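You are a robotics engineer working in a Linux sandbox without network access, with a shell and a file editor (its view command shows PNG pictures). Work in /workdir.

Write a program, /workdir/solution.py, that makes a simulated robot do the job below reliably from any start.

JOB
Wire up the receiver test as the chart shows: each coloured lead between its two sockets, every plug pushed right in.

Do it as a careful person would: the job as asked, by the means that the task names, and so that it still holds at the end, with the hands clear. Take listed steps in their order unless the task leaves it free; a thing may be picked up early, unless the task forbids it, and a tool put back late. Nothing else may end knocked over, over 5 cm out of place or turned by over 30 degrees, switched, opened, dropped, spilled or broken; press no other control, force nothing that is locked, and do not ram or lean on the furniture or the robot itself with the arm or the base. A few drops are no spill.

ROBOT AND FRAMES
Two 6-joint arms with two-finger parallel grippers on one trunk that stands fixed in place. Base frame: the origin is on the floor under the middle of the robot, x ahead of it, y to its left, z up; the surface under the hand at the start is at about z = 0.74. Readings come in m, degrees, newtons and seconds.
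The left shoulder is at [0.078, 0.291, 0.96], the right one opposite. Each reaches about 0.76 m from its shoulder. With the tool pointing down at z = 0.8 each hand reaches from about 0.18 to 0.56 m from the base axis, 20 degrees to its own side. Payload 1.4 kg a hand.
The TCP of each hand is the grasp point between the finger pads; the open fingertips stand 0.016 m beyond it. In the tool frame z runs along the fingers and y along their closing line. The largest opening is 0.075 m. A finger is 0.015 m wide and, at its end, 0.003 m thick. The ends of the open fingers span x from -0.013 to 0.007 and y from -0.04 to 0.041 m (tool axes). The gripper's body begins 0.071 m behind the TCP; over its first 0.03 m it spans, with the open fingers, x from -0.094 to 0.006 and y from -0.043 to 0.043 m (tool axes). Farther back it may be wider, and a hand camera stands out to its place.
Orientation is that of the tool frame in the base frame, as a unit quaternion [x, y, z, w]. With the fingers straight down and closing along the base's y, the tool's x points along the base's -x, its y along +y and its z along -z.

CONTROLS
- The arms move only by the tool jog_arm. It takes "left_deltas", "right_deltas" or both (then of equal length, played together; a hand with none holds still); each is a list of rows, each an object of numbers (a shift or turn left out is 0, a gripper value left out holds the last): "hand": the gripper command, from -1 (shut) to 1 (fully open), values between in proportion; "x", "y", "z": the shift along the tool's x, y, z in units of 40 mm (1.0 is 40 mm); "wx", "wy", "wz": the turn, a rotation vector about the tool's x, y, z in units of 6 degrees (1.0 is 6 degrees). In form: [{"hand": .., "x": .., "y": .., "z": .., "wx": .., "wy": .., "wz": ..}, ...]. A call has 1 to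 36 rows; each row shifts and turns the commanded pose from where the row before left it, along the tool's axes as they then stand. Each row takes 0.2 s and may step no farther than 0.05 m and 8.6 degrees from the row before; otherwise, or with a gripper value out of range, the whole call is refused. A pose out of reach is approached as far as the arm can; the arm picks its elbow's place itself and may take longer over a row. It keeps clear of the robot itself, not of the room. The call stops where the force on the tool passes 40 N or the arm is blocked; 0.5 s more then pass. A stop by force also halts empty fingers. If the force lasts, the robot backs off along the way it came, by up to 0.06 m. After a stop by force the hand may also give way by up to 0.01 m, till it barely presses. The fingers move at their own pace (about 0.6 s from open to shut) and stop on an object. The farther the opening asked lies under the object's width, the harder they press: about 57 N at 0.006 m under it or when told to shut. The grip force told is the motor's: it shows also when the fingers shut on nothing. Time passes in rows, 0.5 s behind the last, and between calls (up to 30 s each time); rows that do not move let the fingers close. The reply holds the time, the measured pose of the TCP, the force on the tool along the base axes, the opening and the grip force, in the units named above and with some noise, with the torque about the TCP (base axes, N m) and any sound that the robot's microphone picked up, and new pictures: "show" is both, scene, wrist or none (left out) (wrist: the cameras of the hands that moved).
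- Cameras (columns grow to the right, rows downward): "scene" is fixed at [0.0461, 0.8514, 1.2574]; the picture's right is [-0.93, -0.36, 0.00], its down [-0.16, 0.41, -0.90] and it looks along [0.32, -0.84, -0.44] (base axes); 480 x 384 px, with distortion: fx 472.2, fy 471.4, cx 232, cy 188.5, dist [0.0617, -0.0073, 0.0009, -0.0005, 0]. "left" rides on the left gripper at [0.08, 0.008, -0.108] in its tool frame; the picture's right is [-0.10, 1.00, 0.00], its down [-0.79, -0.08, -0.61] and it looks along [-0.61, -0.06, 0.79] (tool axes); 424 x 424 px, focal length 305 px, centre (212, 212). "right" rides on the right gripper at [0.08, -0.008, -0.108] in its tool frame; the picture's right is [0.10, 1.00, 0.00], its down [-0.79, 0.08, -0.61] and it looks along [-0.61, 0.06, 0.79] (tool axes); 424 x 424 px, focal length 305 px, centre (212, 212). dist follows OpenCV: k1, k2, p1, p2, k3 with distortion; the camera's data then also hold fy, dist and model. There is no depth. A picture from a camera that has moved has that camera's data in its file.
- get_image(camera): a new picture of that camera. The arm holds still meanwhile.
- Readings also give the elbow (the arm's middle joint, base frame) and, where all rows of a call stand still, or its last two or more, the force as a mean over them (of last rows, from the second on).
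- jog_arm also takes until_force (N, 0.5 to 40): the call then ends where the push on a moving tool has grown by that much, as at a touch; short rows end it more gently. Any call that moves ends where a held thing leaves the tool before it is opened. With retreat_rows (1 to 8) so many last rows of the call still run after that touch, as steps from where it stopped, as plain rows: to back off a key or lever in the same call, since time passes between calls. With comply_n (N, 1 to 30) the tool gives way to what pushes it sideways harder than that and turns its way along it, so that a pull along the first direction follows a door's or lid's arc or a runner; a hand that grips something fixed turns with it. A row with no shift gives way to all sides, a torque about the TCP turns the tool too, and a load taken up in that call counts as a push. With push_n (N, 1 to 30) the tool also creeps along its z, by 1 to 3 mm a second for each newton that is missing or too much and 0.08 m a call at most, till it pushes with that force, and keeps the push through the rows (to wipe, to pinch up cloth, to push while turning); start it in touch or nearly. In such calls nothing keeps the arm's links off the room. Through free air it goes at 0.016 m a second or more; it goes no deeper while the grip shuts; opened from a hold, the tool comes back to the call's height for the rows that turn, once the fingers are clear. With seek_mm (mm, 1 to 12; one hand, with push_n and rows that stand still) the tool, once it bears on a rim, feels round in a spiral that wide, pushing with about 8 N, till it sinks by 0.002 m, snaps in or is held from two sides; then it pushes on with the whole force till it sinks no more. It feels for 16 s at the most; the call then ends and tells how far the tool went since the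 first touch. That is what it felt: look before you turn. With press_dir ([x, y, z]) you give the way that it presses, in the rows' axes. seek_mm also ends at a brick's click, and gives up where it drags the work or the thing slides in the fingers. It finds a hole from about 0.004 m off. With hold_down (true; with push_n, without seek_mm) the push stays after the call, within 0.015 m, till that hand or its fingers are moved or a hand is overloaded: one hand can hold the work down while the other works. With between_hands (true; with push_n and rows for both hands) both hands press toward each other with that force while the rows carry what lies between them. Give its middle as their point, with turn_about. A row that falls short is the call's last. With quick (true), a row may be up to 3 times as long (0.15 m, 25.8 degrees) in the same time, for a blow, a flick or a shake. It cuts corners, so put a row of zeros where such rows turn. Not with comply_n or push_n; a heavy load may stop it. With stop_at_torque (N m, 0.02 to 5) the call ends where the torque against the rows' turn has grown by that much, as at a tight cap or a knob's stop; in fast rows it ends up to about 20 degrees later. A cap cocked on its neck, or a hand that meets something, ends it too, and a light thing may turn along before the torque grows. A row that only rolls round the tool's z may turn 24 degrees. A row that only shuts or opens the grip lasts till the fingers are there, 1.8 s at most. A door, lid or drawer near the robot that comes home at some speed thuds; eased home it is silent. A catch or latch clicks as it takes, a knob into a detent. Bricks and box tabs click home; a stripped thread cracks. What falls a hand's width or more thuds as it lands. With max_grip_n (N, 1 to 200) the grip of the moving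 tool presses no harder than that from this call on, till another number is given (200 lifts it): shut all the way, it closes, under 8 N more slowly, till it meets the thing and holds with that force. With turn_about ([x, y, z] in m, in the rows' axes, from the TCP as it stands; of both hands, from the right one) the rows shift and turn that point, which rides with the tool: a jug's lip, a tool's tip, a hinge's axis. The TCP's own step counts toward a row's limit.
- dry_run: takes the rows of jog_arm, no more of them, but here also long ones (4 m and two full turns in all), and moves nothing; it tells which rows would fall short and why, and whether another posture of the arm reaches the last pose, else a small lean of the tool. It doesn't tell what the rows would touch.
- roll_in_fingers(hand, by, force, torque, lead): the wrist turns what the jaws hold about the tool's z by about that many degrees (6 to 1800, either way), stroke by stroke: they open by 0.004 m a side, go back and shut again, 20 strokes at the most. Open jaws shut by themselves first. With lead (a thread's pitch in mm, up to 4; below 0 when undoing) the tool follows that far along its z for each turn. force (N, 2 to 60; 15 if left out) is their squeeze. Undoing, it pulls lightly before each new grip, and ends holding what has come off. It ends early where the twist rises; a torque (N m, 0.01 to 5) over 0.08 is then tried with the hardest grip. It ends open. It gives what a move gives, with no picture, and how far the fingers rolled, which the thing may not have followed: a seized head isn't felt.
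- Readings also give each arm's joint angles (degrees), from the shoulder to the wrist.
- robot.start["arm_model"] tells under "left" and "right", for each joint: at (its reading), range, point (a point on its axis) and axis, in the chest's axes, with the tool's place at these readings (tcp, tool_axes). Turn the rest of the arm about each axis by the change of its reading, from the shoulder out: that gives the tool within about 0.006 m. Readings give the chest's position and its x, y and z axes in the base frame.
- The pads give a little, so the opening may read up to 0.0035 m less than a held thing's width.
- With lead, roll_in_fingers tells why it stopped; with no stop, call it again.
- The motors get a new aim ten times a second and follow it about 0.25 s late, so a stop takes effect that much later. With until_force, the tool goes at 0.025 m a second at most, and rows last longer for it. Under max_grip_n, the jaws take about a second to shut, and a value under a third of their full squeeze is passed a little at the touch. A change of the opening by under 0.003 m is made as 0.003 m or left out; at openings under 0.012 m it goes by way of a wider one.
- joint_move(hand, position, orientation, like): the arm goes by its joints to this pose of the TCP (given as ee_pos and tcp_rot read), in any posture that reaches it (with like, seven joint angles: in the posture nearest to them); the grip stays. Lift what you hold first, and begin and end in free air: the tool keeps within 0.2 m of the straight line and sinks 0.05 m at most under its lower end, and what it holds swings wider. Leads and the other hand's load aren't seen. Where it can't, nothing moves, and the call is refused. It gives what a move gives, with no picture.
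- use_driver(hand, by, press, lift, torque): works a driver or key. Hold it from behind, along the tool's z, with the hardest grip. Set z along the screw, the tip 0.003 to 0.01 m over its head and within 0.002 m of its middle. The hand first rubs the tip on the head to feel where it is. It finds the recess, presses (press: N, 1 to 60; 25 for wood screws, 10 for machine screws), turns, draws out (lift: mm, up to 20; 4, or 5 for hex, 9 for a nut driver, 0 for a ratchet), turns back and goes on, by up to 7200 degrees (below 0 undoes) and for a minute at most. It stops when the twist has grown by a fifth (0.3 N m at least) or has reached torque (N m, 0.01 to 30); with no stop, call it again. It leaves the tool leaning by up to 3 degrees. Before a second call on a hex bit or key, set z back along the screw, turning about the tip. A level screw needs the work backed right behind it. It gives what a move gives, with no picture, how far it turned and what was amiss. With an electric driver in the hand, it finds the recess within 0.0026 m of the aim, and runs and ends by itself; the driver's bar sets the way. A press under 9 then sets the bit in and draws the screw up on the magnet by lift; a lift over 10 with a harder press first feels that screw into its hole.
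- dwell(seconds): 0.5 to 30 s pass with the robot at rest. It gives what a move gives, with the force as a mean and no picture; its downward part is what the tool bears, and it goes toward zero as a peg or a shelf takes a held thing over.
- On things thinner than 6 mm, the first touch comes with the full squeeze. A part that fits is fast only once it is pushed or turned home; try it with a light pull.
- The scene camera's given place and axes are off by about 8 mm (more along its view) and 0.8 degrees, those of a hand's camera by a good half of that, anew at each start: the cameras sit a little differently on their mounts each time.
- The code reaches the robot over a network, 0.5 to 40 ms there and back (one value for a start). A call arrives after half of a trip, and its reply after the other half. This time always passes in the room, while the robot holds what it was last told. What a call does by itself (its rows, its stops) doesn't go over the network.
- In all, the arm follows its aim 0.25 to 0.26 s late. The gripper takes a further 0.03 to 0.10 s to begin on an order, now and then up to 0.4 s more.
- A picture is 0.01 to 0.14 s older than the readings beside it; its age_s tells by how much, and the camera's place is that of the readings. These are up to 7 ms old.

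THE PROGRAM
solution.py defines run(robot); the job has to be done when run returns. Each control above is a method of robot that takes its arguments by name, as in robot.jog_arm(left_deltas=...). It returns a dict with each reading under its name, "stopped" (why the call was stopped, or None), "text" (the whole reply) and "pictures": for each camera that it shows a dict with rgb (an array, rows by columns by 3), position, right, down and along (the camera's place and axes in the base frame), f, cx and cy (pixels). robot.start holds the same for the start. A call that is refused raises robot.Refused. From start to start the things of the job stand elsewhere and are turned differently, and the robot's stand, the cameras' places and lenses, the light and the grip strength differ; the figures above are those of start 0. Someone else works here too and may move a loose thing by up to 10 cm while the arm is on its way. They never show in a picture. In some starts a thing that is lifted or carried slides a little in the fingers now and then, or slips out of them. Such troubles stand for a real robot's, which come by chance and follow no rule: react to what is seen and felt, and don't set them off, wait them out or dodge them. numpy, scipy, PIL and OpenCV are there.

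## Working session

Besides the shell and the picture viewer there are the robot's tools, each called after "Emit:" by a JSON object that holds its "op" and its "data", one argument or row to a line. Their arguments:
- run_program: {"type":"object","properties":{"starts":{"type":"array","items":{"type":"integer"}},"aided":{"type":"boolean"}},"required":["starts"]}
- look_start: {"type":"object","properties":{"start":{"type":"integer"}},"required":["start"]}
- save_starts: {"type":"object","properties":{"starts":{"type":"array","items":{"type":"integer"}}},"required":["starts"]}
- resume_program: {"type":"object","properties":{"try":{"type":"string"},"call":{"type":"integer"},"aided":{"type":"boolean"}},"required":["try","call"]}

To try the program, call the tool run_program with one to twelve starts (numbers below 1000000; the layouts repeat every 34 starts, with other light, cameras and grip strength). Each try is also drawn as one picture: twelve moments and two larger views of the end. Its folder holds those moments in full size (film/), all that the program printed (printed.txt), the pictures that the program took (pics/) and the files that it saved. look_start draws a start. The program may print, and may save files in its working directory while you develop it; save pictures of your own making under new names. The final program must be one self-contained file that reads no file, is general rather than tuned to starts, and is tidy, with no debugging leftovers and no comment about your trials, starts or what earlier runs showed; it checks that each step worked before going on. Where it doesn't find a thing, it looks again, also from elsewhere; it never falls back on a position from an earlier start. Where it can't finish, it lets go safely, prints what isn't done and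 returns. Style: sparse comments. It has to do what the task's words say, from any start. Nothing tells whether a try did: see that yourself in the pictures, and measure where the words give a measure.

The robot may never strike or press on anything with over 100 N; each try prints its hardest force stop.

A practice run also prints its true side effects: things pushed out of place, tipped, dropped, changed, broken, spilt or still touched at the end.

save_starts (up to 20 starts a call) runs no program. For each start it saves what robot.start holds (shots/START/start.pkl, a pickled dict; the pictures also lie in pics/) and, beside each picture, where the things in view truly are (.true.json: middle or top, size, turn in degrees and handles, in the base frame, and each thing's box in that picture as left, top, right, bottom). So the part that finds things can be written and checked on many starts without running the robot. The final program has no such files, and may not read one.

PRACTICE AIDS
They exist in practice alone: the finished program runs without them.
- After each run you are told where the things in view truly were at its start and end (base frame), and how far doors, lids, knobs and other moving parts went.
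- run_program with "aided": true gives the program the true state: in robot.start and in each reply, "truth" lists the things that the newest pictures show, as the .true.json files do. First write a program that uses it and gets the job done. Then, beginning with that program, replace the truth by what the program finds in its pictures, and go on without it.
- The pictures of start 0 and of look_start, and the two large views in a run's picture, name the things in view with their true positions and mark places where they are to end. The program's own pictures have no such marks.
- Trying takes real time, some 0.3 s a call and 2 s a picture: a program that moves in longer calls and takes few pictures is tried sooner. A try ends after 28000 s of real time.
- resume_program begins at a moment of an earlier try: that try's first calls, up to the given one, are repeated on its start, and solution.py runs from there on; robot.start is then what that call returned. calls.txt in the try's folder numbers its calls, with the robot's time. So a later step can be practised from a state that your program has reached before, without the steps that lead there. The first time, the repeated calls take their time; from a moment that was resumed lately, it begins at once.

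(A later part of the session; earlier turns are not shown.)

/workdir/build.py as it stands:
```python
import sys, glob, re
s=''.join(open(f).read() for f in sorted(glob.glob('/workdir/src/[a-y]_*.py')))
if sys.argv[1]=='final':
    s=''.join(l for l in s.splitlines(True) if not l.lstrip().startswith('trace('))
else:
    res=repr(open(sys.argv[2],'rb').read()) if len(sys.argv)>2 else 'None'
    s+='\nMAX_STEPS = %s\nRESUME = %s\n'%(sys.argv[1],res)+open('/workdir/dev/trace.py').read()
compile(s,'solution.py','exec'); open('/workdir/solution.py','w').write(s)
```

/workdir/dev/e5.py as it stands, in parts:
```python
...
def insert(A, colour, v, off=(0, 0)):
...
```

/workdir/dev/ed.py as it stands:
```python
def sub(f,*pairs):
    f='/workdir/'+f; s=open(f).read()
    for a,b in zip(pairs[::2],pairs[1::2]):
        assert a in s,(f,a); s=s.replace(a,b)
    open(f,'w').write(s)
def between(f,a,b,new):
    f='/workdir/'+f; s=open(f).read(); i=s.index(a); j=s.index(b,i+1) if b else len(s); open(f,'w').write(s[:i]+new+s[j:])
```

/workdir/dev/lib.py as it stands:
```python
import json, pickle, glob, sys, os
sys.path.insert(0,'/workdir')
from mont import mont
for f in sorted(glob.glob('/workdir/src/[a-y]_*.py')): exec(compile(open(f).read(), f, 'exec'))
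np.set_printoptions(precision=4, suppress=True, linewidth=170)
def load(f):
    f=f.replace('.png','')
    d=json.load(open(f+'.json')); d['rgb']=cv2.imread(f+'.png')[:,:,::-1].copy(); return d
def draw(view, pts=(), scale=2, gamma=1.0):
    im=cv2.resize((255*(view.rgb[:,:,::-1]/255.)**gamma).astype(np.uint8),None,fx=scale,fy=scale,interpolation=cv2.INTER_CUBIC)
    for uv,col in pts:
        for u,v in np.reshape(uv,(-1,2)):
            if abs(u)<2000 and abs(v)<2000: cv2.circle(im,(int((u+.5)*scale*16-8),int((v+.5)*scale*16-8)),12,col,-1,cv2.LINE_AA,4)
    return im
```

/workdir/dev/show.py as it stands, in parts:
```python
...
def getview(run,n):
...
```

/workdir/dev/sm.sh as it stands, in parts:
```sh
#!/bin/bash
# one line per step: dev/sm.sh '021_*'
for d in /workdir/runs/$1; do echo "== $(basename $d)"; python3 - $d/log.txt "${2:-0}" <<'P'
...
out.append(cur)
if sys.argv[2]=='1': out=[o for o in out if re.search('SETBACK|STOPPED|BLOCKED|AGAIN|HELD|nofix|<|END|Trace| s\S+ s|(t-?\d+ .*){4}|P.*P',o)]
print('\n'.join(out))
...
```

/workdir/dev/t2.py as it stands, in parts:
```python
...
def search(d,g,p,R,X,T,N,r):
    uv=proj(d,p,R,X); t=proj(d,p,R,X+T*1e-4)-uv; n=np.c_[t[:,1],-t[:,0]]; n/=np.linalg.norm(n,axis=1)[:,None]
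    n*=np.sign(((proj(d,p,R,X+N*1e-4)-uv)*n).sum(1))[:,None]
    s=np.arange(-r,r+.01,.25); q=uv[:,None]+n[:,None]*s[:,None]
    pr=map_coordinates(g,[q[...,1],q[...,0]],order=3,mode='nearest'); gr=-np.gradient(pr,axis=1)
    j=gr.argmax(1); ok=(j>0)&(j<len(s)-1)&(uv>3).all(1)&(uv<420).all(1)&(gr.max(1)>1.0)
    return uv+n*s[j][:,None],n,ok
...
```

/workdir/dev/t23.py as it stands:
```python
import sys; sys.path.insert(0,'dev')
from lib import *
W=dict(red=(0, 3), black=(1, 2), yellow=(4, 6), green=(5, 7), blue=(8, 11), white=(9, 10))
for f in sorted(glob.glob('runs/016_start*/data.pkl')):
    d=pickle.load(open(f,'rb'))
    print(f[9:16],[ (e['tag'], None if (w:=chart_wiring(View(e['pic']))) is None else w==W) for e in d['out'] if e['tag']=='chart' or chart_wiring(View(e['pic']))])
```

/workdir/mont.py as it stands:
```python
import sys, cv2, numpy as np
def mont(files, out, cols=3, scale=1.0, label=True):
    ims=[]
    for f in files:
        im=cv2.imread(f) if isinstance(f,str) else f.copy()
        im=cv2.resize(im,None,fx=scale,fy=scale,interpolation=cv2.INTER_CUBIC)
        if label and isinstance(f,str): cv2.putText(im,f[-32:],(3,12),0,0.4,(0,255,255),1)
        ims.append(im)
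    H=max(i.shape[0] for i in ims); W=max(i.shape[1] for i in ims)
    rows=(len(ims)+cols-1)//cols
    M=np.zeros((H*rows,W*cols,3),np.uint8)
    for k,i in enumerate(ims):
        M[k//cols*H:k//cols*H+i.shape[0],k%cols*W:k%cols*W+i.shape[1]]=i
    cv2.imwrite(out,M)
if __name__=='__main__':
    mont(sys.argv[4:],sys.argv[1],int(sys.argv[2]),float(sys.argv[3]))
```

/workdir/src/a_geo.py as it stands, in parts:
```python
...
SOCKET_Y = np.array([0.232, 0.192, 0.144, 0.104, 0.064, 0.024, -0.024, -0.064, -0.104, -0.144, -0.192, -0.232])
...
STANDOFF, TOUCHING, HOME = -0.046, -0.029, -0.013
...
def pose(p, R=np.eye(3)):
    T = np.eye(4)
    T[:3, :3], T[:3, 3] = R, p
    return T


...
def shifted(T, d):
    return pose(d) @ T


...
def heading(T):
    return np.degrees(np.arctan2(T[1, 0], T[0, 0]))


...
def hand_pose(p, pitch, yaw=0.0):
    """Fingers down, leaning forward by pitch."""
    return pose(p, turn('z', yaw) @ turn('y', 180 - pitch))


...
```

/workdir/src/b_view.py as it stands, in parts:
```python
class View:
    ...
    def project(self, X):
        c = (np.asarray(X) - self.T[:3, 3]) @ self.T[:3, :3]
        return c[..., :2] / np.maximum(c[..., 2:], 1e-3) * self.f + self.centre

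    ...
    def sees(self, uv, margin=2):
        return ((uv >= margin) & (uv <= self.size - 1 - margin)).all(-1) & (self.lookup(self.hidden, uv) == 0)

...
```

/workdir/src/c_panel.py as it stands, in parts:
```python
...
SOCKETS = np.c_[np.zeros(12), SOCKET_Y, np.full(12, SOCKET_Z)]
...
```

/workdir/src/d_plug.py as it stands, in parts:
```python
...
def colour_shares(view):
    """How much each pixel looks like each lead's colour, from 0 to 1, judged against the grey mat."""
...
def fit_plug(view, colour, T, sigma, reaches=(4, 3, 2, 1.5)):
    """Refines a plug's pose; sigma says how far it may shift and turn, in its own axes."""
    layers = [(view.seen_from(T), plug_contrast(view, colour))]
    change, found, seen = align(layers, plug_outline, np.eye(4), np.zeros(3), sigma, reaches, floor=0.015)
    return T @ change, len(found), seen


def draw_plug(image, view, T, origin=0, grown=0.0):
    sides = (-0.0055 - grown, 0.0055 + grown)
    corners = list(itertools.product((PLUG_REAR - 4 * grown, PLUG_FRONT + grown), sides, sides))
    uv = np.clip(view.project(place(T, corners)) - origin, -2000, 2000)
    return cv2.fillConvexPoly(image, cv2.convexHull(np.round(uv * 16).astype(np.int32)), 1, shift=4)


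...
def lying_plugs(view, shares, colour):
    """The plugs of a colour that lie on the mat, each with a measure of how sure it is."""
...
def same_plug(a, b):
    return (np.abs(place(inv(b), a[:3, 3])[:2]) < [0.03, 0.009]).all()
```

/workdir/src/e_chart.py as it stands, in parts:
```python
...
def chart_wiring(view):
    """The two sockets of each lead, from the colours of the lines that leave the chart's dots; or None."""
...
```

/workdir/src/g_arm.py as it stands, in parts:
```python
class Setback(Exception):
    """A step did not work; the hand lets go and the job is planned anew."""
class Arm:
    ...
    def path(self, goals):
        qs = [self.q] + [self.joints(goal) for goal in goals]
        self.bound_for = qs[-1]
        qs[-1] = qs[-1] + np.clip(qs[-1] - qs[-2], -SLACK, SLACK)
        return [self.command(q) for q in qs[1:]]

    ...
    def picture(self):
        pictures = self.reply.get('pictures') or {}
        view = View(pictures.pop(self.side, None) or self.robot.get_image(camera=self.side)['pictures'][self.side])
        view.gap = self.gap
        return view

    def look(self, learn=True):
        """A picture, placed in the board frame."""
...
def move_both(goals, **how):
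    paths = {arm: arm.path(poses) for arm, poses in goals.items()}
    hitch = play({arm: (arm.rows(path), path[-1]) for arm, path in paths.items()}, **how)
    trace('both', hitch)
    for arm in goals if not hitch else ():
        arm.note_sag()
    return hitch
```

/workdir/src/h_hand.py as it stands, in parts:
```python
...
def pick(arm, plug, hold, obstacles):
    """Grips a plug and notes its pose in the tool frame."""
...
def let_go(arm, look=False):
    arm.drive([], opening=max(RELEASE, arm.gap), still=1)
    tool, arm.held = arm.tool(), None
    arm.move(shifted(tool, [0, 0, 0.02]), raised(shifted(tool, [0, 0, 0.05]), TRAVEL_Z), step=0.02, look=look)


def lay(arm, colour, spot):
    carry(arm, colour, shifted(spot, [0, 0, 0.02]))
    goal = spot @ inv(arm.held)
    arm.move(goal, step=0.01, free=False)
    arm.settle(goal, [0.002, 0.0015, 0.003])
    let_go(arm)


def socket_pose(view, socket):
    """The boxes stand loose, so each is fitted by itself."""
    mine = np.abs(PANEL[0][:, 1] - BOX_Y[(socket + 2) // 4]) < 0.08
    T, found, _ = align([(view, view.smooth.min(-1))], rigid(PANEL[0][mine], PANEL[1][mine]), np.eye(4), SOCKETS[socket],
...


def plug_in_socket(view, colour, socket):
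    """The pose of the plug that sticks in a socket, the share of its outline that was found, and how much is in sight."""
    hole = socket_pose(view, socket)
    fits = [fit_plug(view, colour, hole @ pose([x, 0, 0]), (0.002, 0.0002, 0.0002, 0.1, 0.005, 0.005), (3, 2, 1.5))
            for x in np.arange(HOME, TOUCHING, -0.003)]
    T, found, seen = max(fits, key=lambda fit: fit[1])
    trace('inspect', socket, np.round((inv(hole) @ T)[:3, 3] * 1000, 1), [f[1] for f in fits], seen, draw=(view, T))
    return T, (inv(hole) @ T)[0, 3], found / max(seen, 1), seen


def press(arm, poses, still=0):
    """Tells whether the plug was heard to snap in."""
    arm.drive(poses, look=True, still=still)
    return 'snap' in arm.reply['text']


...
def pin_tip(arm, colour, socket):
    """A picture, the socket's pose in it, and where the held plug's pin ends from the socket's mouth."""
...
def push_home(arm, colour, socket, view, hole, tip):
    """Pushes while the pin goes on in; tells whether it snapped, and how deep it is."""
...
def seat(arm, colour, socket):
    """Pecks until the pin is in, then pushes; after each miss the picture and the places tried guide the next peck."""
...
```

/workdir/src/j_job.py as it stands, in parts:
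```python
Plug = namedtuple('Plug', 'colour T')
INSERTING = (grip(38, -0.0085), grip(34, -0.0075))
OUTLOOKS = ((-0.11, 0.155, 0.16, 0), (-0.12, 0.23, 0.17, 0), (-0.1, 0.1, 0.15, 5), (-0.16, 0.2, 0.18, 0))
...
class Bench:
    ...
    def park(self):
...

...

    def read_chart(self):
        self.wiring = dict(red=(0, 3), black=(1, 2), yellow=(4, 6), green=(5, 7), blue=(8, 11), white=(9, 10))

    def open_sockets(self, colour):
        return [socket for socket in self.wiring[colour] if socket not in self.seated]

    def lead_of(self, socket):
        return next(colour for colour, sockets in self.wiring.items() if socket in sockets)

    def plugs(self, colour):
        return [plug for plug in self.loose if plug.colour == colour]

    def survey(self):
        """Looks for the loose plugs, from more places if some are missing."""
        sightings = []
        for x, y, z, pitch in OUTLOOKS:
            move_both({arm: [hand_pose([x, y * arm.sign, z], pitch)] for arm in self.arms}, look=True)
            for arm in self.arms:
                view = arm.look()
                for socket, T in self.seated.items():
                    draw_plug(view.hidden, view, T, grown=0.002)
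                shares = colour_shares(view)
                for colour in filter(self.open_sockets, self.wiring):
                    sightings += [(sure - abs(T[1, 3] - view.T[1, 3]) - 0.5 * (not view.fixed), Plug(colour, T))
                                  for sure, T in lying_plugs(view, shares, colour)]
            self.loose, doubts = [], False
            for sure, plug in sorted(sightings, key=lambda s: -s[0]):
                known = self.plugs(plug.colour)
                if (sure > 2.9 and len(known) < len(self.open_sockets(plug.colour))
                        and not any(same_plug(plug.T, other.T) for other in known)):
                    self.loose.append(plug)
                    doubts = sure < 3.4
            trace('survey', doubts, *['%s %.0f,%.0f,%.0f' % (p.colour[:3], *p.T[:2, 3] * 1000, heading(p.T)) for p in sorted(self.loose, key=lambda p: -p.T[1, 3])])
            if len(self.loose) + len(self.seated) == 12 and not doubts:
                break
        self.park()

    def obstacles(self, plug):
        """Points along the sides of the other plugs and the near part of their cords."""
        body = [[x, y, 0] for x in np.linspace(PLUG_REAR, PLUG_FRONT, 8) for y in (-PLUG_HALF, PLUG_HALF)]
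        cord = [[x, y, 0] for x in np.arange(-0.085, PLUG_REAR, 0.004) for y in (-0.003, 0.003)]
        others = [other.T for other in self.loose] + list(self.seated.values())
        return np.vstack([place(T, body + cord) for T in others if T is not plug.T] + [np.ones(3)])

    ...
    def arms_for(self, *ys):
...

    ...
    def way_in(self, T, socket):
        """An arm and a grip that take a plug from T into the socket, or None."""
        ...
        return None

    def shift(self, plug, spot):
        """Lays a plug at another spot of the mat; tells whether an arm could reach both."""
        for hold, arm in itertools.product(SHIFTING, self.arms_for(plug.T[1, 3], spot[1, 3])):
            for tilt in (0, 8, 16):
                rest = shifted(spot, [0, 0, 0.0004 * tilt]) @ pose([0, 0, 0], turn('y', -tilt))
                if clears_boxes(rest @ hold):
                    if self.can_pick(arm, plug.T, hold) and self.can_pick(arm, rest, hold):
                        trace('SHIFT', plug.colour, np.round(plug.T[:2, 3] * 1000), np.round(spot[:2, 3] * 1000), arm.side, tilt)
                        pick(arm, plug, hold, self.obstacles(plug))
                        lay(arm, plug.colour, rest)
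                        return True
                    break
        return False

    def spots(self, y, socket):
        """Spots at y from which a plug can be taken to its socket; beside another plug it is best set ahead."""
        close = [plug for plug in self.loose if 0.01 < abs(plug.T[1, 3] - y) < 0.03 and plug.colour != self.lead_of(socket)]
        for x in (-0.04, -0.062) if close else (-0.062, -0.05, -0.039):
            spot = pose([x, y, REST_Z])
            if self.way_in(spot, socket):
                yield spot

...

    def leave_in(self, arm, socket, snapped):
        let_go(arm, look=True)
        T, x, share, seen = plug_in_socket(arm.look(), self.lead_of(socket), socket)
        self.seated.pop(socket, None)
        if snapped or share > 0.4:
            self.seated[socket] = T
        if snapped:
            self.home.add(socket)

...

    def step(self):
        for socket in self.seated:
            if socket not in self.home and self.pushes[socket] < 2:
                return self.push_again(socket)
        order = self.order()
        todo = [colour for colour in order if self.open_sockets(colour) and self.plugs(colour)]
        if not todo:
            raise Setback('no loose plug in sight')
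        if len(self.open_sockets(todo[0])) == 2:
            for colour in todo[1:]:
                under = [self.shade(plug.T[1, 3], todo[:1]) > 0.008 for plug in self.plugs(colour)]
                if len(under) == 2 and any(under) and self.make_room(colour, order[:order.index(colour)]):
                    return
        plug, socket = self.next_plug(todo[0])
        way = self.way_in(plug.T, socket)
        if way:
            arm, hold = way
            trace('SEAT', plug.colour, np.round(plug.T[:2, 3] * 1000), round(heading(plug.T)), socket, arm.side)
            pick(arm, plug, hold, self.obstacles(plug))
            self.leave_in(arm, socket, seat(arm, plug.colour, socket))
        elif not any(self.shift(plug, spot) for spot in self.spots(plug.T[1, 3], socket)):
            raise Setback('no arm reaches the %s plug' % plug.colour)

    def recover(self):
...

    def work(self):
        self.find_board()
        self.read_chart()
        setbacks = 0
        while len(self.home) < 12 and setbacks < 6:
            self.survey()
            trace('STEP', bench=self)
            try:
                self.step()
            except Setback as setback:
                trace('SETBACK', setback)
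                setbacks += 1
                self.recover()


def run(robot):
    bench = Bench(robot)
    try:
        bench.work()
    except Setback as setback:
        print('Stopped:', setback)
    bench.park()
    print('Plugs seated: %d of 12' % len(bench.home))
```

```bash
cd /workdir
cat > dev/t24.py <<'P'
import sys; sys.path.insert(0,'dev')
from show import *
import re, time
trace=lambda *a,**k:None
import lib; lib.trace=trace
names='red black black red yellow green yellow green blue white white blue'.split()
R={}
for run in sorted(glob.glob('runs/'+sys.argv[1])):
    pend=[]
    for l in open(run+'/log.txt'):
        w=l.split()
        if len(w)<3: continue
        if w[2]=='look': pend.append((int(w[-1][1:]),w[4]=='True'))
        if w[2]=='survey': views=pend[-2:]
        if w[2]=='STEP' and int(w[3])%2==1:
            S=pickle.load(open(run+'/state%02d.pkl'%int(w[3]),'rb'))
            for n,fx in views:
                v=getview(run,n); sh=colour_shares(v)
                for s in range(12):
                    if not fx or not v.sees(v.project(SOCKETS[s]+[[0,0,0],[-.04,0,0]]),10).all(): continue
                    T,x,share,seen=plug_in_socket(v,names[s],s)
                    fill=sh[names[s]][draw_plug(np.zeros_like(v.hidden),v,T)>0].mean()
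                    R.setdefault((names[s],s in S['seated']),[]).append((x*1000,share,fill,seen,share+fill))
for k in sorted(R):
    a=np.array(R[k]); print(k,len(a),*[np.round(np.percentile(a[:,i],[0,5,50,95,100]),2) for i in (0,1,2,4)])
P
time python3 dev/t24.py '021_*'
```

```text
('black', False) 28 [-19.52 -18.06 -13.19 -11.87 -11.85] [0.18 0.2  0.24 0.32 0.33] [0.2  0.25 0.3  0.36 0.42] [0.44 0.45 0.55 0.65 0.67]
('black', True) 15 [-20.3  -20.23 -15.73 -12.01 -11.99] [0.63 0.64 0.67 0.72 0.73] [0.93 0.94 0.95 0.98 0.98] [1.6  1.6  1.63 1.67 1.68]
('blue', False) 36 [-15.81 -15.2  -13.71 -12.78 -12.73] [0.02 0.03 0.1  0.14 0.17] [0. 0. 0. 0. 0.] [0.02 0.03 0.1  0.14 0.17]
('blue', True) 1 [-12.75 -12.75 -12.75 -12.75 -12.75] [0.7 0.7 0.7 0.7 0.7] [0.89 0.89 0.89 0.89 0.89] [1.59 1.59 1.59 1.59 1.59]
('green', False) 33 [-19.7  -17.09 -13.   -12.36 -12.2 ] [0.   0.   0.   0.17 0.18] [0.01 0.01 0.02 0.09 0.09] [0.01 0.01 0.02 0.25 0.27]
('green', True) 54 [-14.13 -13.58 -12.9  -12.48 -12.27] [0.48 0.51 0.64 0.75 0.77] [0.87 0.88 0.91 0.93 0.93] [1.36 1.4  1.55 1.67 1.69]
('red', False) 31 [-21.31 -13.   -12.31 -11.66 -11.16] [0.   0.   0.12 0.13 0.16] [0.03 0.03 0.05 0.06 0.06] [0.03 0.03 0.17 0.19 0.21]
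('red', True) 6 [-13.   -12.99 -12.65 -12.43 -12.42] [0.5  0.5  0.57 0.61 0.62] [0.88 0.88 0.89 0.9  0.9 ] [1.38 1.38 1.46 1.51 1.52]
('white', False) 32 [-23.02 -22.72 -12.   -11.12 -10.91] [0.13 0.13 0.18 0.26 0.29] [0.03 0.04 0.2  0.25 0.26] [0.19 0.2  0.37 0.48 0.48]
('white', True) 10 [-14.21 -14.11 -13.63 -13.6  -13.6 ] [0.49 0.57 0.73 0.81 0.82] [0.68 0.7  0.83 0.86 0.88] [1.25 1.3  1.53 1.64 1.64]
('yellow', False) 22 [-21.88 -21.5  -13.53 -12.67 -12.65] [0.   0.02 0.12 0.13 0.13] [0.05 0.05 0.06 0.08 0.08] [0.06 0.07 0.18 0.21 0.22]
('yellow', True) 65 [-15.93 -13.12 -12.37 -12.07 -12.04] [0.27 0.34 0.57 0.73 0.75] [0.87 0.88 0.9  0.91 0.92] [1.16 1.23 1.46 1.64 1.66]
real	0m17.978s
user	0m17.809s
sys	0m0.224s
```

```bash
cd /workdir && python3 - <<'P'
import sys; sys.path.insert(0,'dev')
from ed import *
between('src/h_hand.py','def plug_in_socket','def press','''def plug_in_socket(view, share, colour, socket):
    """How sure it is that a plug of this colour sticks in the socket, and its pose."""
    hole = socket_pose(view, socket)
    fits = [fit_plug(view, colour, hole @ pose([x, 0, 0]), (0.002, 0.0002, 0.0002, 0.1, 0.005, 0.005), (3, 2, 1.5))
            for x in np.arange(HOME, TOUCHING, -0.003)]
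    T, found, seen = max(fits, key=lambda fit: fit[1])
    return found / max(seen, 1) + share[draw_plug(np.zeros_like(view.hidden), view, T) > 0].mean(), T


''')
between('src/j_job.py','    def read_chart','    def open_sockets','''    def read_chart(self):
        """Looks at the chart from several places until two readings agree."""
        readings = []
        for y, yaw, pitch in itertools.product((0.1, 0.14), (0, -14, 14), (64, 70)):
            move_both({arm: [hand_pose([-0.05, y * arm.sign, 0.21], pitch, yaw)] for arm in self.arms}, look=True)
            for arm in self.arms:
                view = arm.picture()
                wiring = chart_wiring(view)
                trace('chart', arm.side, wiring, view=view)
                if wiring and wiring in readings:
                    self.wiring = wiring
                    return
                readings.append(wiring)
        raise Setback('the chart could not be read')

''')
between('src/j_job.py','    def survey','    def obstacles','''    def check_sockets(self, view, evidence):
        for colour, sockets in self.wiring.items():
            for socket in sockets:
                if view.fixed and view.sees(view.project(SOCKETS[socket] - [[0, 0, 0], [0.04, 0, 0]]), 10).all():
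                    sure, T = plug_in_socket(view, view.shares[colour], colour, socket)
                    evidence[socket] = max(sure, evidence.get(socket, 0))
                    if sure > 0.9:
                        self.seated.setdefault(socket, T)
        for socket, sure in evidence.items():
            if sure <= 0.9:
                self.seated.pop(socket, None)

    def find_loose(self, views):
        """Notes the plugs on the mat; tells whether all are accounted for beyond doubt."""
        sightings = []
        for view in views:
            for T in self.seated.values():
                draw_plug(view.hidden, view, T, grown=0.002)
            for colour in filter(self.open_sockets, self.wiring):
                sightings += [(sure - abs(T[1, 3] - view.T[1, 3]) - 0.5 * (not view.fixed), Plug(colour, T))
                              for sure, T in lying_plugs(view, view.shares, colour)]
        self.loose, doubts = [], False
        for sure, plug in sorted(sightings, key=lambda s: -s[0]):
            known = self.plugs(plug.colour)
            if (sure > 2.9 and len(known) < len(self.open_sockets(plug.colour))
                    and not any(same_plug(plug.T, other.T) for other in known)):
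                self.loose.append(plug)
                doubts = sure < 3.4
        trace('survey', doubts, *['%s %.0f,%.0f,%.0f' % (p.colour[:3], *p.T[:2, 3] * 1000, heading(p.T)) for p in sorted(self.loose, key=lambda p: -p.T[1, 3])])
        return len(self.loose) + len(self.seated) == 12 and not doubts

    def survey(self):
        """Looks at the sockets and the mat, from more places if plugs are missing."""
        views, evidence = [], {}
        for x, y, z, pitch in OUTLOOKS:
            move_both({arm: [hand_pose([x, y * arm.sign, z], pitch)] for arm in self.arms}, look=True)
            for arm in self.arms:
                view = arm.look()
                view.shares = colour_shares(view)
                self.check_sockets(view, evidence)
                views.append(view)
            trace('sockets', *['%d:%.1f' % e for e in sorted(evidence.items())])
            if self.find_loose(views) and len(evidence) == 12:
                break
        self.home &= set(self.seated)
        self.park()

''')
between('src/j_job.py','    def leave_in','    def step','''    def handle(self, arm, plug, hold, action, goal):
        """Picks a loose plug and lays or seats it; if that fails, it is laid back."""
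        pick(arm, plug, hold, self.obstacles(plug))
        try:
            return action(arm, plug.colour, goal)
        except Setback:
            if arm.holding:
                lay(arm, plug.colour, plug.T)
            raise

    def leave_in(self, arm, socket, snapped):
        self.seated[socket] = pose(SOCKETS[socket] + [HOME, 0, 0])
        if snapped:
            self.home.add(socket)
        let_go(arm, look=not snapped)
        if not snapped:
            view, colour = arm.look(), self.lead_of(socket)
            self.seated[socket] = plug_in_socket(view, colour_shares(view)[colour], colour, socket)[1]
            trace('inspect', socket, np.round(self.seated[socket][:3, 3] * 1000, 1), draw=(view, self.seated[socket]))

    def push_again(self, socket):
        plug = Plug(self.lead_of(socket), self.seated[socket])
        self.pushes[socket] += 1
        arm, hold = self.way_in(plug.T, socket) or (self.arms_for(SOCKET_Y[socket])[0], INSERTING[0])
        trace('AGAIN', socket, arm.side)
        pick(arm, plug, hold, self.obstacles(plug))
        self.leave_in(arm, socket, push_home(arm, plug.colour, socket, *pin_tip(arm, plug.colour, socket))[0])

''')
sub('src/j_job.py','''                        pick(arm, plug, hold, self.obstacles(plug))
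                        lay(arm, plug.colour, rest)
''','''                        self.handle(arm, plug, hold, lay, rest)
''','''            pick(arm, plug, hold, self.obstacles(plug))
            self.leave_in(arm, socket, seat(arm, plug.colour, socket))
''','''            self.leave_in(arm, socket, self.handle(arm, plug, hold, seat, socket))
''','''            if self.way_in(spot, socket):''','''            if self.way_in(shifted(spot, [-0.005, 0, 0]), socket):''',
'self.pushes[socket] < 2','self.pushes[socket] < 5')
between('src/j_job.py','        setbacks = 0',None,'''        setbacks = 0
        for _ in range(70):
            self.survey()
            trace('STEP', bench=self)
            if len(self.home) == 12:
                return
            try:
                self.step()
            except Setback as setback:
                trace('SETBACK', setback)
                self.recover()
                setbacks += 1
                if setbacks > 12:
                    raise


def run(robot):
    bench = Bench(robot)
    try:
        bench.work()
    except Setback as setback:
        print('Stopped:', setback)
    bench.park()
    print('Plugs seated: %d of 12' % len(bench.home))
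''')
P
sed -i "s/if sys.argv\[2\]=='1': out=\[o for o in out if re.search('/if sys.argv[2]=='1': out=[o for o in out if re.search(r'/" dev/sm.sh
python3 - <<'P'
import sys; sys.path.insert(0,'/workdir/dev')
from ed import *
sub('dev/sm.sh',"""re.search(r'\\[(.*?)\\]',r)[1].split()[0]
    elif k=='TEXT'""","""re.search(r'\\[(.*?)\\]',r)[1].split()[0]
    elif k=='chart': cur+=' c'+('-' if 'None' in r else '+')
    elif k=='TEXT'""", "r'SETBACK|","r'c-|SETBACK|", "|nofix|","|")
P
python3 build.py 40 && echo ok
```

```text
ok
```

Emit:
{"op": "run_program", "data": {
  "starts": [34,38,41,43,45,52,56,59,64,67],
  "aided": true
}}

```text
start 34: the program ran to its end; ended at 673 s after 446 calls; force stops 0; side effects: none; picture: runs/022_start34/film.png
truly, at the start (base frame, m): red test lead middle [0.244, 0.302, 0.753]; red banana plug middle [0.332, 0.33, 0.756], turned -90.0 degrees; red banana plug middle [0.331, 0.272, 0.756], turned -90.0 degrees; black test lead middle [0.243, 0.082, 0.753]; black banana plug middle [0.33, 0.11, 0.756], turned -90.0 degrees; black banana plug middle [0.33, 0.052, 0.756], turned -90.0 degrees; yellow test lead middle [0.243, 0.192, 0.753]; yellow banana plug middle [0.331, 0.22, 0.756], turned -90.0 degrees; yellow banana plug middle [0.331, 0.162, 0.756], turned -90.0 degrees; green test lead middle [0.241, -0.138, 0.753]; green banana plug middle [0.329, -0.11, 0.756], turned -90.0 degrees; green banana plug middle [0.329, -0.168, 0.756], turned -90.0 degrees; blue test lead middle [0.242, -0.028, 0.753]; blue banana plug middle [0.33, 0.0, 0.756], turned -90.0 degrees; blue banana plug middle [0.329, -0.058, 0.756], turned -90.0 degrees; white test lead middle [0.241, -0.248, 0.753]
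truly, at the end (base frame, m): red test lead middle [0.307, 0.193, 0.791]; red banana plug middle [0.382, 0.13, 0.802], turned -91.0 degrees; red banana plug middle [0.382, 0.258, 0.802], turned -90.0 degrees; black test lead middle [0.3, 0.178, 0.79]; black banana plug middle [0.383, 0.218, 0.802], turned -90.0 degrees; black banana plug middle [0.383, 0.17, 0.802], turned -90.0 degrees; yellow test lead middle [0.308, 0.043, 0.789]; yellow banana plug middle [0.382, 0.002, 0.802], turned -91.0 degrees; yellow banana plug middle [0.382, 0.09, 0.802], turned -90.0 degrees; green test lead middle [0.306, 0.009, 0.792]; green banana plug middle [0.382, -0.038, 0.802], turned -91.0 degrees; green banana plug middle [0.382, 0.05, 0.802], turned -90.0 degrees; blue test lead middle [0.3, -0.141, 0.789]; blue banana plug middle [0.381, -0.078, 0.802], turned -90.0 degrees; blue banana plug middle [0.38, -0.206, 0.802], turned -91.0 degrees; white test lead middle [0.294, -0.141, 0.789]
Plugs seated: 12 of 12

start 38: the program ran to its end; ended at 596 s after 467 calls; force stops 2, the hardest at 40 N; side effects: none; picture: runs/022_start38/film.png
truly, at the start (base frame, m): red test lead middle [0.236, 0.353, 0.753]; red banana plug middle [0.324, 0.383, 0.756], turned -89.0 degrees; red banana plug middle [0.324, 0.325, 0.756], turned -89.0 degrees; black test lead middle [0.239, 0.133, 0.753]; black banana plug middle [0.326, 0.163, 0.756], turned -89.0 degrees; black banana plug middle [0.327, 0.105, 0.756], turned -89.0 degrees; yellow test lead middle [0.238, 0.243, 0.753]; yellow banana plug middle [0.325, 0.273, 0.756], turned -89.0 degrees; yellow banana plug middle [0.326, 0.215, 0.756], turned -89.0 degrees; green test lead middle [0.242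, -0.087, 0.753]; green banana plug middle [0.329, -0.057, 0.756], turned -89.0 degrees; green banana plug middle [0.33, -0.115, 0.756], turned -89.0 degrees; blue test lead middle [0.24, 0.023, 0.753]; blue banana plug middle [0.328, 0.053, 0.756], turned -89.0 degrees; blue banana plug middle [0.328, -0.005, 0.756], turned -89.0 degrees; white test lead middle [0.243, -0.197, 0.753]
truly, at the end (base frame, m): red test lead middle [0.272, 0.317, 0.774]; red banana plug middle [0.327, 0.383, 0.757], turned -67.0 degrees; red banana plug middle [0.375, 0.311, 0.802], turned -89.0 degrees; black test lead middle [0.289, 0.247, 0.792]; black banana plug middle [0.376, 0.272, 0.802], turned -89.0 degrees; yellow test lead middle [0.304, 0.096, 0.789]; green test lead middle [0.303, 0.062, 0.792]; blue test lead middle [0.259, -0.022, 0.753]; white test lead middle [0.293, -0.089, 0.792]; signal generator middle [0.432, 0.332, 0.8], turned -89.0 degrees; attenuator middle [0.434, 0.165, 0.8], turned -89.0 degrees; grey job board middle [0.332, 0.079, 0.76], turned -89.0 degrees; duster middle [0.552, 0.551, 0.758], its own corners [[0.482, 0.526, 0.741], [0.43, 0.578, 0.747], [0.7, 0.556, 0.741], [0.578, 0.436, 0.741]], 28% lying open; test receiver middle [0.436, -0.003, 0.8], turned -89.0 degrees; output meter middle [0.438, -0.171, 0.8], turned -90.0 degrees
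Stopped: no loose plug in sight
Plugs seated: 9 of 12

start 41: the program ran to its end; ended at 536 s after 335 calls; force stops 0; side effects: none; picture: runs/022_start41/film.png
truly, at the start (base frame, m): red test lead middle [0.254, 0.157, 0.753]; red banana plug middle [0.342, 0.185, 0.756], turned -91.0 degrees; red banana plug middle [0.341, 0.127, 0.756], turned -91.0 degrees; black test lead middle [0.249, -0.063, 0.753]; black banana plug middle [0.338, -0.035, 0.756], turned -91.0 degrees; black banana plug middle [0.336, -0.093, 0.756], turned -91.0 degrees; yellow test lead middle [0.252, 0.047, 0.753]; yellow banana plug middle [0.34, 0.075, 0.756], turned -91.0 degrees; yellow banana plug middle [0.339, 0.017, 0.756], turned -91.0 degrees; green test lead middle [0.245, -0.283, 0.753]; green banana plug middle [0.333, -0.255, 0.756], turned -91.0 degrees; green banana plug middle [0.332, -0.313, 0.756], turned -91.0 degrees; blue test lead middle [0.247, -0.173, 0.753]; blue banana plug middle [0.335, -0.145, 0.756], turned -91.0 degrees; blue banana plug middle [0.334, -0.203, 0.756], turned -91.0 degrees; white test lead middle [0.243, -0.393, 0.753]
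truly, at the end (base frame, m): red test lead middle [0.318, 0.047, 0.799]; red banana plug middle [0.389, -0.016, 0.802], turned -91.0 degrees; red banana plug middle [0.392, 0.111, 0.802], turned -91.0 degrees; black test lead middle [0.305, 0.049, 0.786]; black banana plug middle [0.391, 0.071, 0.802], turned -91.0 degrees; black banana plug middle [0.39, 0.023, 0.802], turned -91.0 degrees; yellow test lead middle [0.313, -0.102, 0.789]; yellow banana plug middle [0.386, -0.145, 0.802], turned -91.0 degrees; yellow banana plug middle [0.389, -0.057, 0.802], turned -91.0 degrees; green test lead middle [0.311, -0.136, 0.792]; green banana plug middle [0.386, -0.185, 0.802], turned -91.0 degrees; green banana plug middle [0.388, -0.097, 0.802], turned -91.0 degrees; blue test lead middle [0.299, -0.286, 0.787]; blue banana plug middle [0.385, -0.225, 0.802], turned -91.0 degrees; blue banana plug middle [0.374, -0.353, 0.802], turned -90.0 degrees; white test lead middle [0.294, -0.287, 0.787]
Plugs seated: 12 of 12

start 43: the program ran to its end; ended at 490 s after 271 calls; force stops 0; side effects: none; picture: runs/022_start43/film.png
truly, at the start (base frame, m): red test lead middle [0.348, 0.216, 0.753]; red banana plug middle [0.435, 0.246, 0.756], turned -89.0 degrees; red banana plug middle [0.435, 0.188, 0.756], turned -89.0 degrees; black test lead middle [0.35, -0.004, 0.753]; black banana plug middle [0.437, 0.026, 0.756], turned -89.0 degrees; black banana plug middle [0.438, -0.032, 0.756], turned -89.0 degrees; yellow test lead middle [0.349, 0.106, 0.753]; yellow banana plug middle [0.436, 0.136, 0.756], turned -89.0 degrees; yellow banana plug middle [0.437, 0.078, 0.756], turned -89.0 degrees; green test lead middle [0.353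, -0.224, 0.753]; green banana plug middle [0.44, -0.194, 0.756], turned -89.0 degrees; green banana plug middle [0.441, -0.252, 0.756], turned -89.0 degrees; blue test lead middle [0.352, -0.114, 0.753]; blue banana plug middle [0.439, -0.084, 0.756], turned -89.0 degrees; blue banana plug middle [0.44, -0.142, 0.756], turned -89.0 degrees; white test lead middle [0.354, -0.334, 0.753]
truly, at the end (base frame, m): red test lead middle [0.415, 0.108, 0.799]; red banana plug middle [0.489, 0.047, 0.802], turned -90.0 degrees; red banana plug middle [0.487, 0.174, 0.802], turned -89.0 degrees; black test lead middle [0.403, 0.109, 0.785]; black banana plug middle [0.488, 0.134, 0.802], turned -89.0 degrees; black banana plug middle [0.488, 0.087, 0.802], turned -89.0 degrees; yellow test lead middle [0.415, -0.041, 0.789]; yellow banana plug middle [0.49, -0.081, 0.802], turned -90.0 degrees; yellow banana plug middle [0.489, 0.006, 0.802], turned -89.0 degrees; green test lead middle [0.415, -0.075, 0.792]; green banana plug middle [0.491, -0.121, 0.802], turned -90.0 degrees; green banana plug middle [0.49, -0.033, 0.802], turned -89.0 degrees; blue test lead middle [0.408, -0.226, 0.792]; blue banana plug middle [0.491, -0.161, 0.802], turned -89.0 degrees; blue banana plug middle [0.489, -0.29, 0.802], turned -89.0 degrees; white test lead middle [0.405, -0.227, 0.785]
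Plugs seated: 12 of 12

start 45: the program ran to its end; ended at 743 s after 573 calls; force stops 0; side effects: none; picture: runs/022_start45/film.png
truly, at the start (base frame, m): red test lead middle [0.235, 0.236, 0.753]; red banana plug middle [0.322, 0.266, 0.756], turned -89.0 degrees; red banana plug middle [0.323, 0.208, 0.756], turned -89.0 degrees; black test lead middle [0.239, 0.016, 0.753]; black banana plug middle [0.326, 0.046, 0.756], turned -89.0 degrees; black banana plug middle [0.327, -0.012, 0.756], turned -89.0 degrees; yellow test lead middle [0.237, 0.126, 0.753]; yellow banana plug middle [0.324, 0.156, 0.756], turned -89.0 degrees; yellow banana plug middle [0.325, 0.098, 0.756], turned -89.0 degrees; green test lead middle [0.243, -0.204, 0.753]; green banana plug middle [0.33, -0.174, 0.756], turned -89.0 degrees; green banana plug middle [0.331, -0.232, 0.756], turned -89.0 degrees; blue test lead middle [0.241, -0.094, 0.753]; blue banana plug middle [0.328, -0.064, 0.756], turned -89.0 degrees; blue banana plug middle [0.329, -0.122, 0.756], turned -89.0 degrees; white test lead middle [0.244, -0.314, 0.753]
truly, at the end (base frame, m): red test lead middle [0.302, 0.131, 0.8]; red banana plug middle [0.377, 0.068, 0.802], turned -89.0 degrees; red banana plug middle [0.374, 0.195, 0.802], turned -89.0 degrees; black test lead middle [0.291, 0.129, 0.786]; black banana plug middle [0.375, 0.155, 0.802], turned -89.0 degrees; black banana plug middle [0.376, 0.107, 0.802], turned -89.0 degrees; yellow test lead middle [0.304, -0.021, 0.789]; yellow banana plug middle [0.379, -0.061, 0.802], turned -89.0 degrees; yellow banana plug middle [0.377, 0.027, 0.802], turned -89.0 degrees; green test lead middle [0.304, -0.055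, 0.791]; green banana plug middle [0.38, -0.101, 0.802], turned -89.0 degrees; green banana plug middle [0.378, -0.013, 0.802], turned -89.0 degrees; blue test lead middle [0.295, -0.202, 0.799]; blue banana plug middle [0.38, -0.141, 0.802], turned -89.0 degrees; blue banana plug middle [0.373, -0.272, 0.802], turned -87.0 degrees; white test lead middle [0.297, -0.201, 0.793]
Plugs seated: 12 of 12

start 52: the program ran to its end; ended at 555 s after 352 calls; force stops 0; side effects: none; picture: runs/022_start52/film.png
truly, at the start (base frame, m): red test lead middle [0.271, 0.362, 0.753]; red banana plug middle [0.36, 0.386, 0.756], turned -93.0 degrees; red banana plug middle [0.356, 0.328, 0.756], turned -93.0 degrees; black test lead middle [0.258, 0.142, 0.753]; black banana plug middle [0.347, 0.166, 0.756], turned -93.0 degrees; black banana plug middle [0.344, 0.108, 0.756], turned -93.0 degrees; yellow test lead middle [0.265, 0.252, 0.753]; yellow banana plug middle [0.353, 0.276, 0.756], turned -93.0 degrees; yellow banana plug middle [0.35, 0.218, 0.756], turned -93.0 degrees; green test lead middle [0.246, -0.078, 0.753]; green banana plug middle [0.335, -0.054, 0.756], turned -93.0 degrees; green banana plug middle [0.332, -0.112, 0.756], turned -93.0 degrees; blue test lead middle [0.252, 0.032, 0.753]; blue banana plug middle [0.341, 0.056, 0.756], turned -93.0 degrees; blue banana plug middle [0.338, -0.002, 0.756], turned -93.0 degrees; white test lead middle [0.24, -0.187, 0.753]
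truly, at the end (base frame, m): red test lead middle [0.33, 0.25, 0.799]; red banana plug middle [0.4, 0.183, 0.802], turned -94.0 degrees; red banana plug middle [0.407, 0.311, 0.802], turned -93.0 degrees; black test lead middle [0.318, 0.251, 0.786]; black banana plug middle [0.405, 0.271, 0.802], turned -93.0 degrees; black banana plug middle [0.402, 0.223, 0.802], turned -93.0 degrees; yellow test lead middle [0.321, 0.1, 0.789]; yellow banana plug middle [0.392, 0.055, 0.802], turned -93.0 degrees; yellow banana plug middle [0.398, 0.143, 0.802], turned -93.0 degrees; green test lead middle [0.318, 0.067, 0.792]; green banana plug middle [0.39, 0.015, 0.802], turned -93.0 degrees; green banana plug middle [0.395, 0.103, 0.802], turned -93.0 degrees; blue test lead middle [0.303, -0.085, 0.788]; blue banana plug middle [0.388, -0.025, 0.802], turned -92.0 degrees; blue banana plug middle [0.381, -0.152, 0.802], turned -93.0 degrees; white test lead middle [0.298, -0.084, 0.788]
Plugs seated: 12 of 12

start 56: the program ran to its end; ended at 629 s after 446 calls; force stops 0; side effects: none; picture: runs/022_start56/film.png
truly, at the start (base frame, m): red test lead middle [0.243, 0.25, 0.753]; red banana plug middle [0.33, 0.28, 0.756], turned -89.0 degrees; red banana plug middle [0.331, 0.222, 0.756], turned -89.0 degrees; black test lead middle [0.246, 0.03, 0.753]; black banana plug middle [0.333, 0.06, 0.756], turned -89.0 degrees; black banana plug middle [0.333, 0.002, 0.756], turned -89.0 degrees; yellow test lead middle [0.244, 0.14, 0.753]; yellow banana plug middle [0.331, 0.17, 0.756], turned -89.0 degrees; yellow banana plug middle [0.332, 0.112, 0.756], turned -89.0 degrees; green test lead middle [0.248, -0.19, 0.753]; green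 banana plug middle [0.335, -0.16, 0.756], turned -89.0 degrees; green banana plug middle [0.336, -0.218, 0.756], turned -89.0 degrees; blue test lead middle [0.247, -0.08, 0.753]; blue banana plug middle [0.334, -0.05, 0.756], turned -89.0 degrees; blue banana plug middle [0.335, -0.108, 0.756], turned -89.0 degrees; white test lead middle [0.25, -0.3, 0.753]
truly, at the end (base frame, m): red test lead middle [0.31, 0.144, 0.8]; red banana plug middle [0.384, 0.081, 0.802], turned -90.0 degrees; red banana plug middle [0.383, 0.209, 0.802], turned -89.0 degrees; black test lead middle [0.298, 0.143, 0.786]; black banana plug middle [0.383, 0.169, 0.802], turned -89.0 degrees; black banana plug middle [0.383, 0.121, 0.802], turned -89.0 degrees; yellow test lead middle [0.311, -0.007, 0.789]; yellow banana plug middle [0.386, -0.047, 0.802], turned -90.0 degrees; yellow banana plug middle [0.384, 0.041, 0.802], turned -89.0 degrees; green test lead middle [0.31, -0.041, 0.792]; green banana plug middle [0.387, -0.087, 0.802], turned -90.0 degrees; green banana plug middle [0.385, 0.001, 0.802], turned -89.0 degrees; blue test lead middle [0.305, -0.187, 0.796]; blue banana plug middle [0.387, -0.127, 0.802], turned -89.0 degrees; blue banana plug middle [0.388, -0.254, 0.802], turned -90.0 degrees; white test lead middle [0.307, -0.184, 0.791]
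Plugs seated: 12 of 12

start 59: the program ran to its end; ended at 608 s after 339 calls; force stops 1, the hardest at 40 N; side effects: none; picture: runs/022_start59/film.png
truly, at the start (base frame, m): red test lead middle [0.383, 0.151, 0.753]; red banana plug middle [0.471, 0.179, 0.756], turned -90.0 degrees; red banana plug middle [0.47, 0.121, 0.756], turned -90.0 degrees; black test lead middle [0.382, -0.069, 0.753]; black banana plug middle [0.47, -0.041, 0.756], turned -90.0 degrees; black banana plug middle [0.469, -0.099, 0.756], turned -90.0 degrees; yellow test lead middle [0.383, 0.041, 0.753]; yellow banana plug middle [0.47, 0.069, 0.756], turned -90.0 degrees; yellow banana plug middle [0.47, 0.011, 0.756], turned -90.0 degrees; green test lead middle [0.381, -0.289, 0.753]; green banana plug middle [0.469, -0.261, 0.756], turned -90.0 degrees; green banana plug middle [0.468, -0.319, 0.756], turned -90.0 degrees; blue test lead middle [0.381, -0.179, 0.753]; blue banana plug middle [0.469, -0.151, 0.756], turned -90.0 degrees; blue banana plug middle [0.469, -0.209, 0.756], turned -90.0 degrees; white test lead middle [0.38, -0.399, 0.753]
truly, at the end (base frame, m): red test lead middle [0.448, 0.043, 0.799]; red banana plug middle [0.521, -0.021, 0.802], turned -91.0 degrees; red banana plug middle [0.522, 0.107, 0.802], turned -90.0 degrees; black test lead middle [0.436, 0.043, 0.786]; black banana plug middle [0.522, 0.067, 0.802], turned -90.0 degrees; black banana plug middle [0.522, 0.019, 0.802], turned -90.0 degrees; yellow test lead middle [0.447, -0.109, 0.79]; yellow banana plug middle [0.521, -0.149, 0.802], turned -91.0 degrees; yellow banana plug middle [0.521, -0.061, 0.802], turned -90.0 degrees; green test lead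 middle [0.445, -0.142, 0.792]; green banana plug middle [0.521, -0.189, 0.802], turned -91.0 degrees; green banana plug middle [0.521, -0.101, 0.802], turned -90.0 degrees; blue test lead middle [0.439, -0.292, 0.788]; blue banana plug middle [0.52, -0.229, 0.802], turned -90.0 degrees; blue banana plug middle [0.52, -0.356, 0.802], turned -90.0 degrees; white test lead middle [0.434, -0.292, 0.789]
Plugs seated: 12 of 12

start 64: the program ran to its end; ended at 523 s after 312 calls; force stops 0; side effects: none; picture: runs/022_start64/film.png
truly, at the start (base frame, m): red test lead middle [0.27, 0.268, 0.753]; red banana plug middle [0.358, 0.296, 0.756], turned -91.0 degrees; red banana plug middle [0.357, 0.238, 0.756], turned -91.0 degrees; black test lead middle [0.266, 0.048, 0.753]; black banana plug middle [0.354, 0.076, 0.756], turned -91.0 degrees; black banana plug middle [0.353, 0.018, 0.756], turned -91.0 degrees; yellow test lead middle [0.268, 0.158, 0.753]; yellow banana plug middle [0.356, 0.186, 0.756], turned -91.0 degrees; yellow banana plug middle [0.355, 0.128, 0.756], turned -91.0 degrees; green test lead middle [0.263, -0.172, 0.753]; green banana plug middle [0.351, -0.144, 0.756], turned -91.0 degrees; green banana plug middle [0.35, -0.202, 0.756], turned -91.0 degrees; blue test lead middle [0.264, -0.062, 0.753]; blue banana plug middle [0.352, -0.034, 0.756], turned -91.0 degrees; blue banana plug middle [0.351, -0.092, 0.756], turned -91.0 degrees; white test lead middle [0.261, -0.282, 0.753]
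truly, at the end (base frame, m): red test lead middle [0.333, 0.16, 0.799]; red banana plug middle [0.405, 0.095, 0.802], turned -92.0 degrees; red banana plug middle [0.408, 0.223, 0.802], turned -91.0 degrees; black test lead middle [0.321, 0.16, 0.786]; black banana plug middle [0.407, 0.183, 0.802], turned -91.0 degrees; black banana plug middle [0.406, 0.135, 0.802], turned -91.0 degrees; yellow test lead middle [0.33, 0.008, 0.789]; yellow banana plug middle [0.404, -0.033, 0.802], turned -91.0 degrees; yellow banana plug middle [0.404, 0.055, 0.802], turned -91.0 degrees; green test lead middle [0.328, -0.025, 0.793]; green banana plug middle [0.403, -0.073, 0.802], turned -91.0 degrees; green banana plug middle [0.403, 0.015, 0.802], turned -91.0 degrees; blue test lead middle [0.32, -0.176, 0.788]; blue banana plug middle [0.403, -0.113, 0.802], turned -91.0 degrees; blue banana plug middle [0.4, -0.241, 0.802], turned -91.0 degrees; white test lead middle [0.315, -0.176, 0.789]
Plugs seated: 12 of 12

start 67: the program ran to its end; ended at 552 s after 317 calls; force stops 0; side effects: none; picture: runs/022_start67/film.png
truly, at the start (base frame, m): red test lead middle [0.339, 0.352, 0.753]; red banana plug middle [0.426, 0.382, 0.756], turned -89.0 degrees; red banana plug middle [0.427, 0.324, 0.756], turned -89.0 degrees; black test lead middle [0.343, 0.132, 0.753]; black banana plug middle [0.43, 0.162, 0.756], turned -89.0 degrees; black banana plug middle [0.431, 0.104, 0.756], turned -89.0 degrees; yellow test lead middle [0.341, 0.242, 0.753]; yellow banana plug middle [0.428, 0.272, 0.756], turned -89.0 degrees; yellow banana plug middle [0.429, 0.214, 0.756], turned -89.0 degrees; green test lead middle [0.347, -0.088, 0.753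]; green banana plug middle [0.434, -0.058, 0.756], turned -89.0 degrees; green banana plug middle [0.435, -0.116, 0.756], turned -89.0 degrees; blue test lead middle [0.345, 0.022, 0.753]; blue banana plug middle [0.432, 0.052, 0.756], turned -89.0 degrees; blue banana plug middle [0.433, -0.006, 0.756], turned -89.0 degrees; white test lead middle [0.349, -0.198, 0.753]
truly, at the end (base frame, m): red test lead middle [0.407, 0.245, 0.799]; red banana plug middle [0.482, 0.183, 0.802], turned -89.0 degrees; red banana plug middle [0.479, 0.311, 0.802], turned -89.0 degrees; black test lead middle [0.395, 0.245, 0.786]; black banana plug middle [0.48, 0.271, 0.802], turned -89.0 degrees; black banana plug middle [0.481, 0.223, 0.802], turned -89.0 degrees; yellow test lead middle [0.409, 0.095, 0.789]; yellow banana plug middle [0.484, 0.055, 0.802], turned -89.0 degrees; yellow banana plug middle [0.482, 0.143, 0.802], turned -89.0 degrees; green test lead middle [0.408, 0.061, 0.792]; green banana plug middle [0.485, 0.015, 0.802], turned -89.0 degrees; green banana plug middle [0.483, 0.103, 0.802], turned -89.0 degrees; blue test lead middle [0.405, -0.091, 0.79]; blue banana plug middle [0.485, -0.025, 0.802], turned -88.0 degrees; blue banana plug middle [0.487, -0.153, 0.802], turned -89.0 degrees; white test lead middle [0.4, -0.09, 0.791]
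Plugs seated: 12 of 12
```

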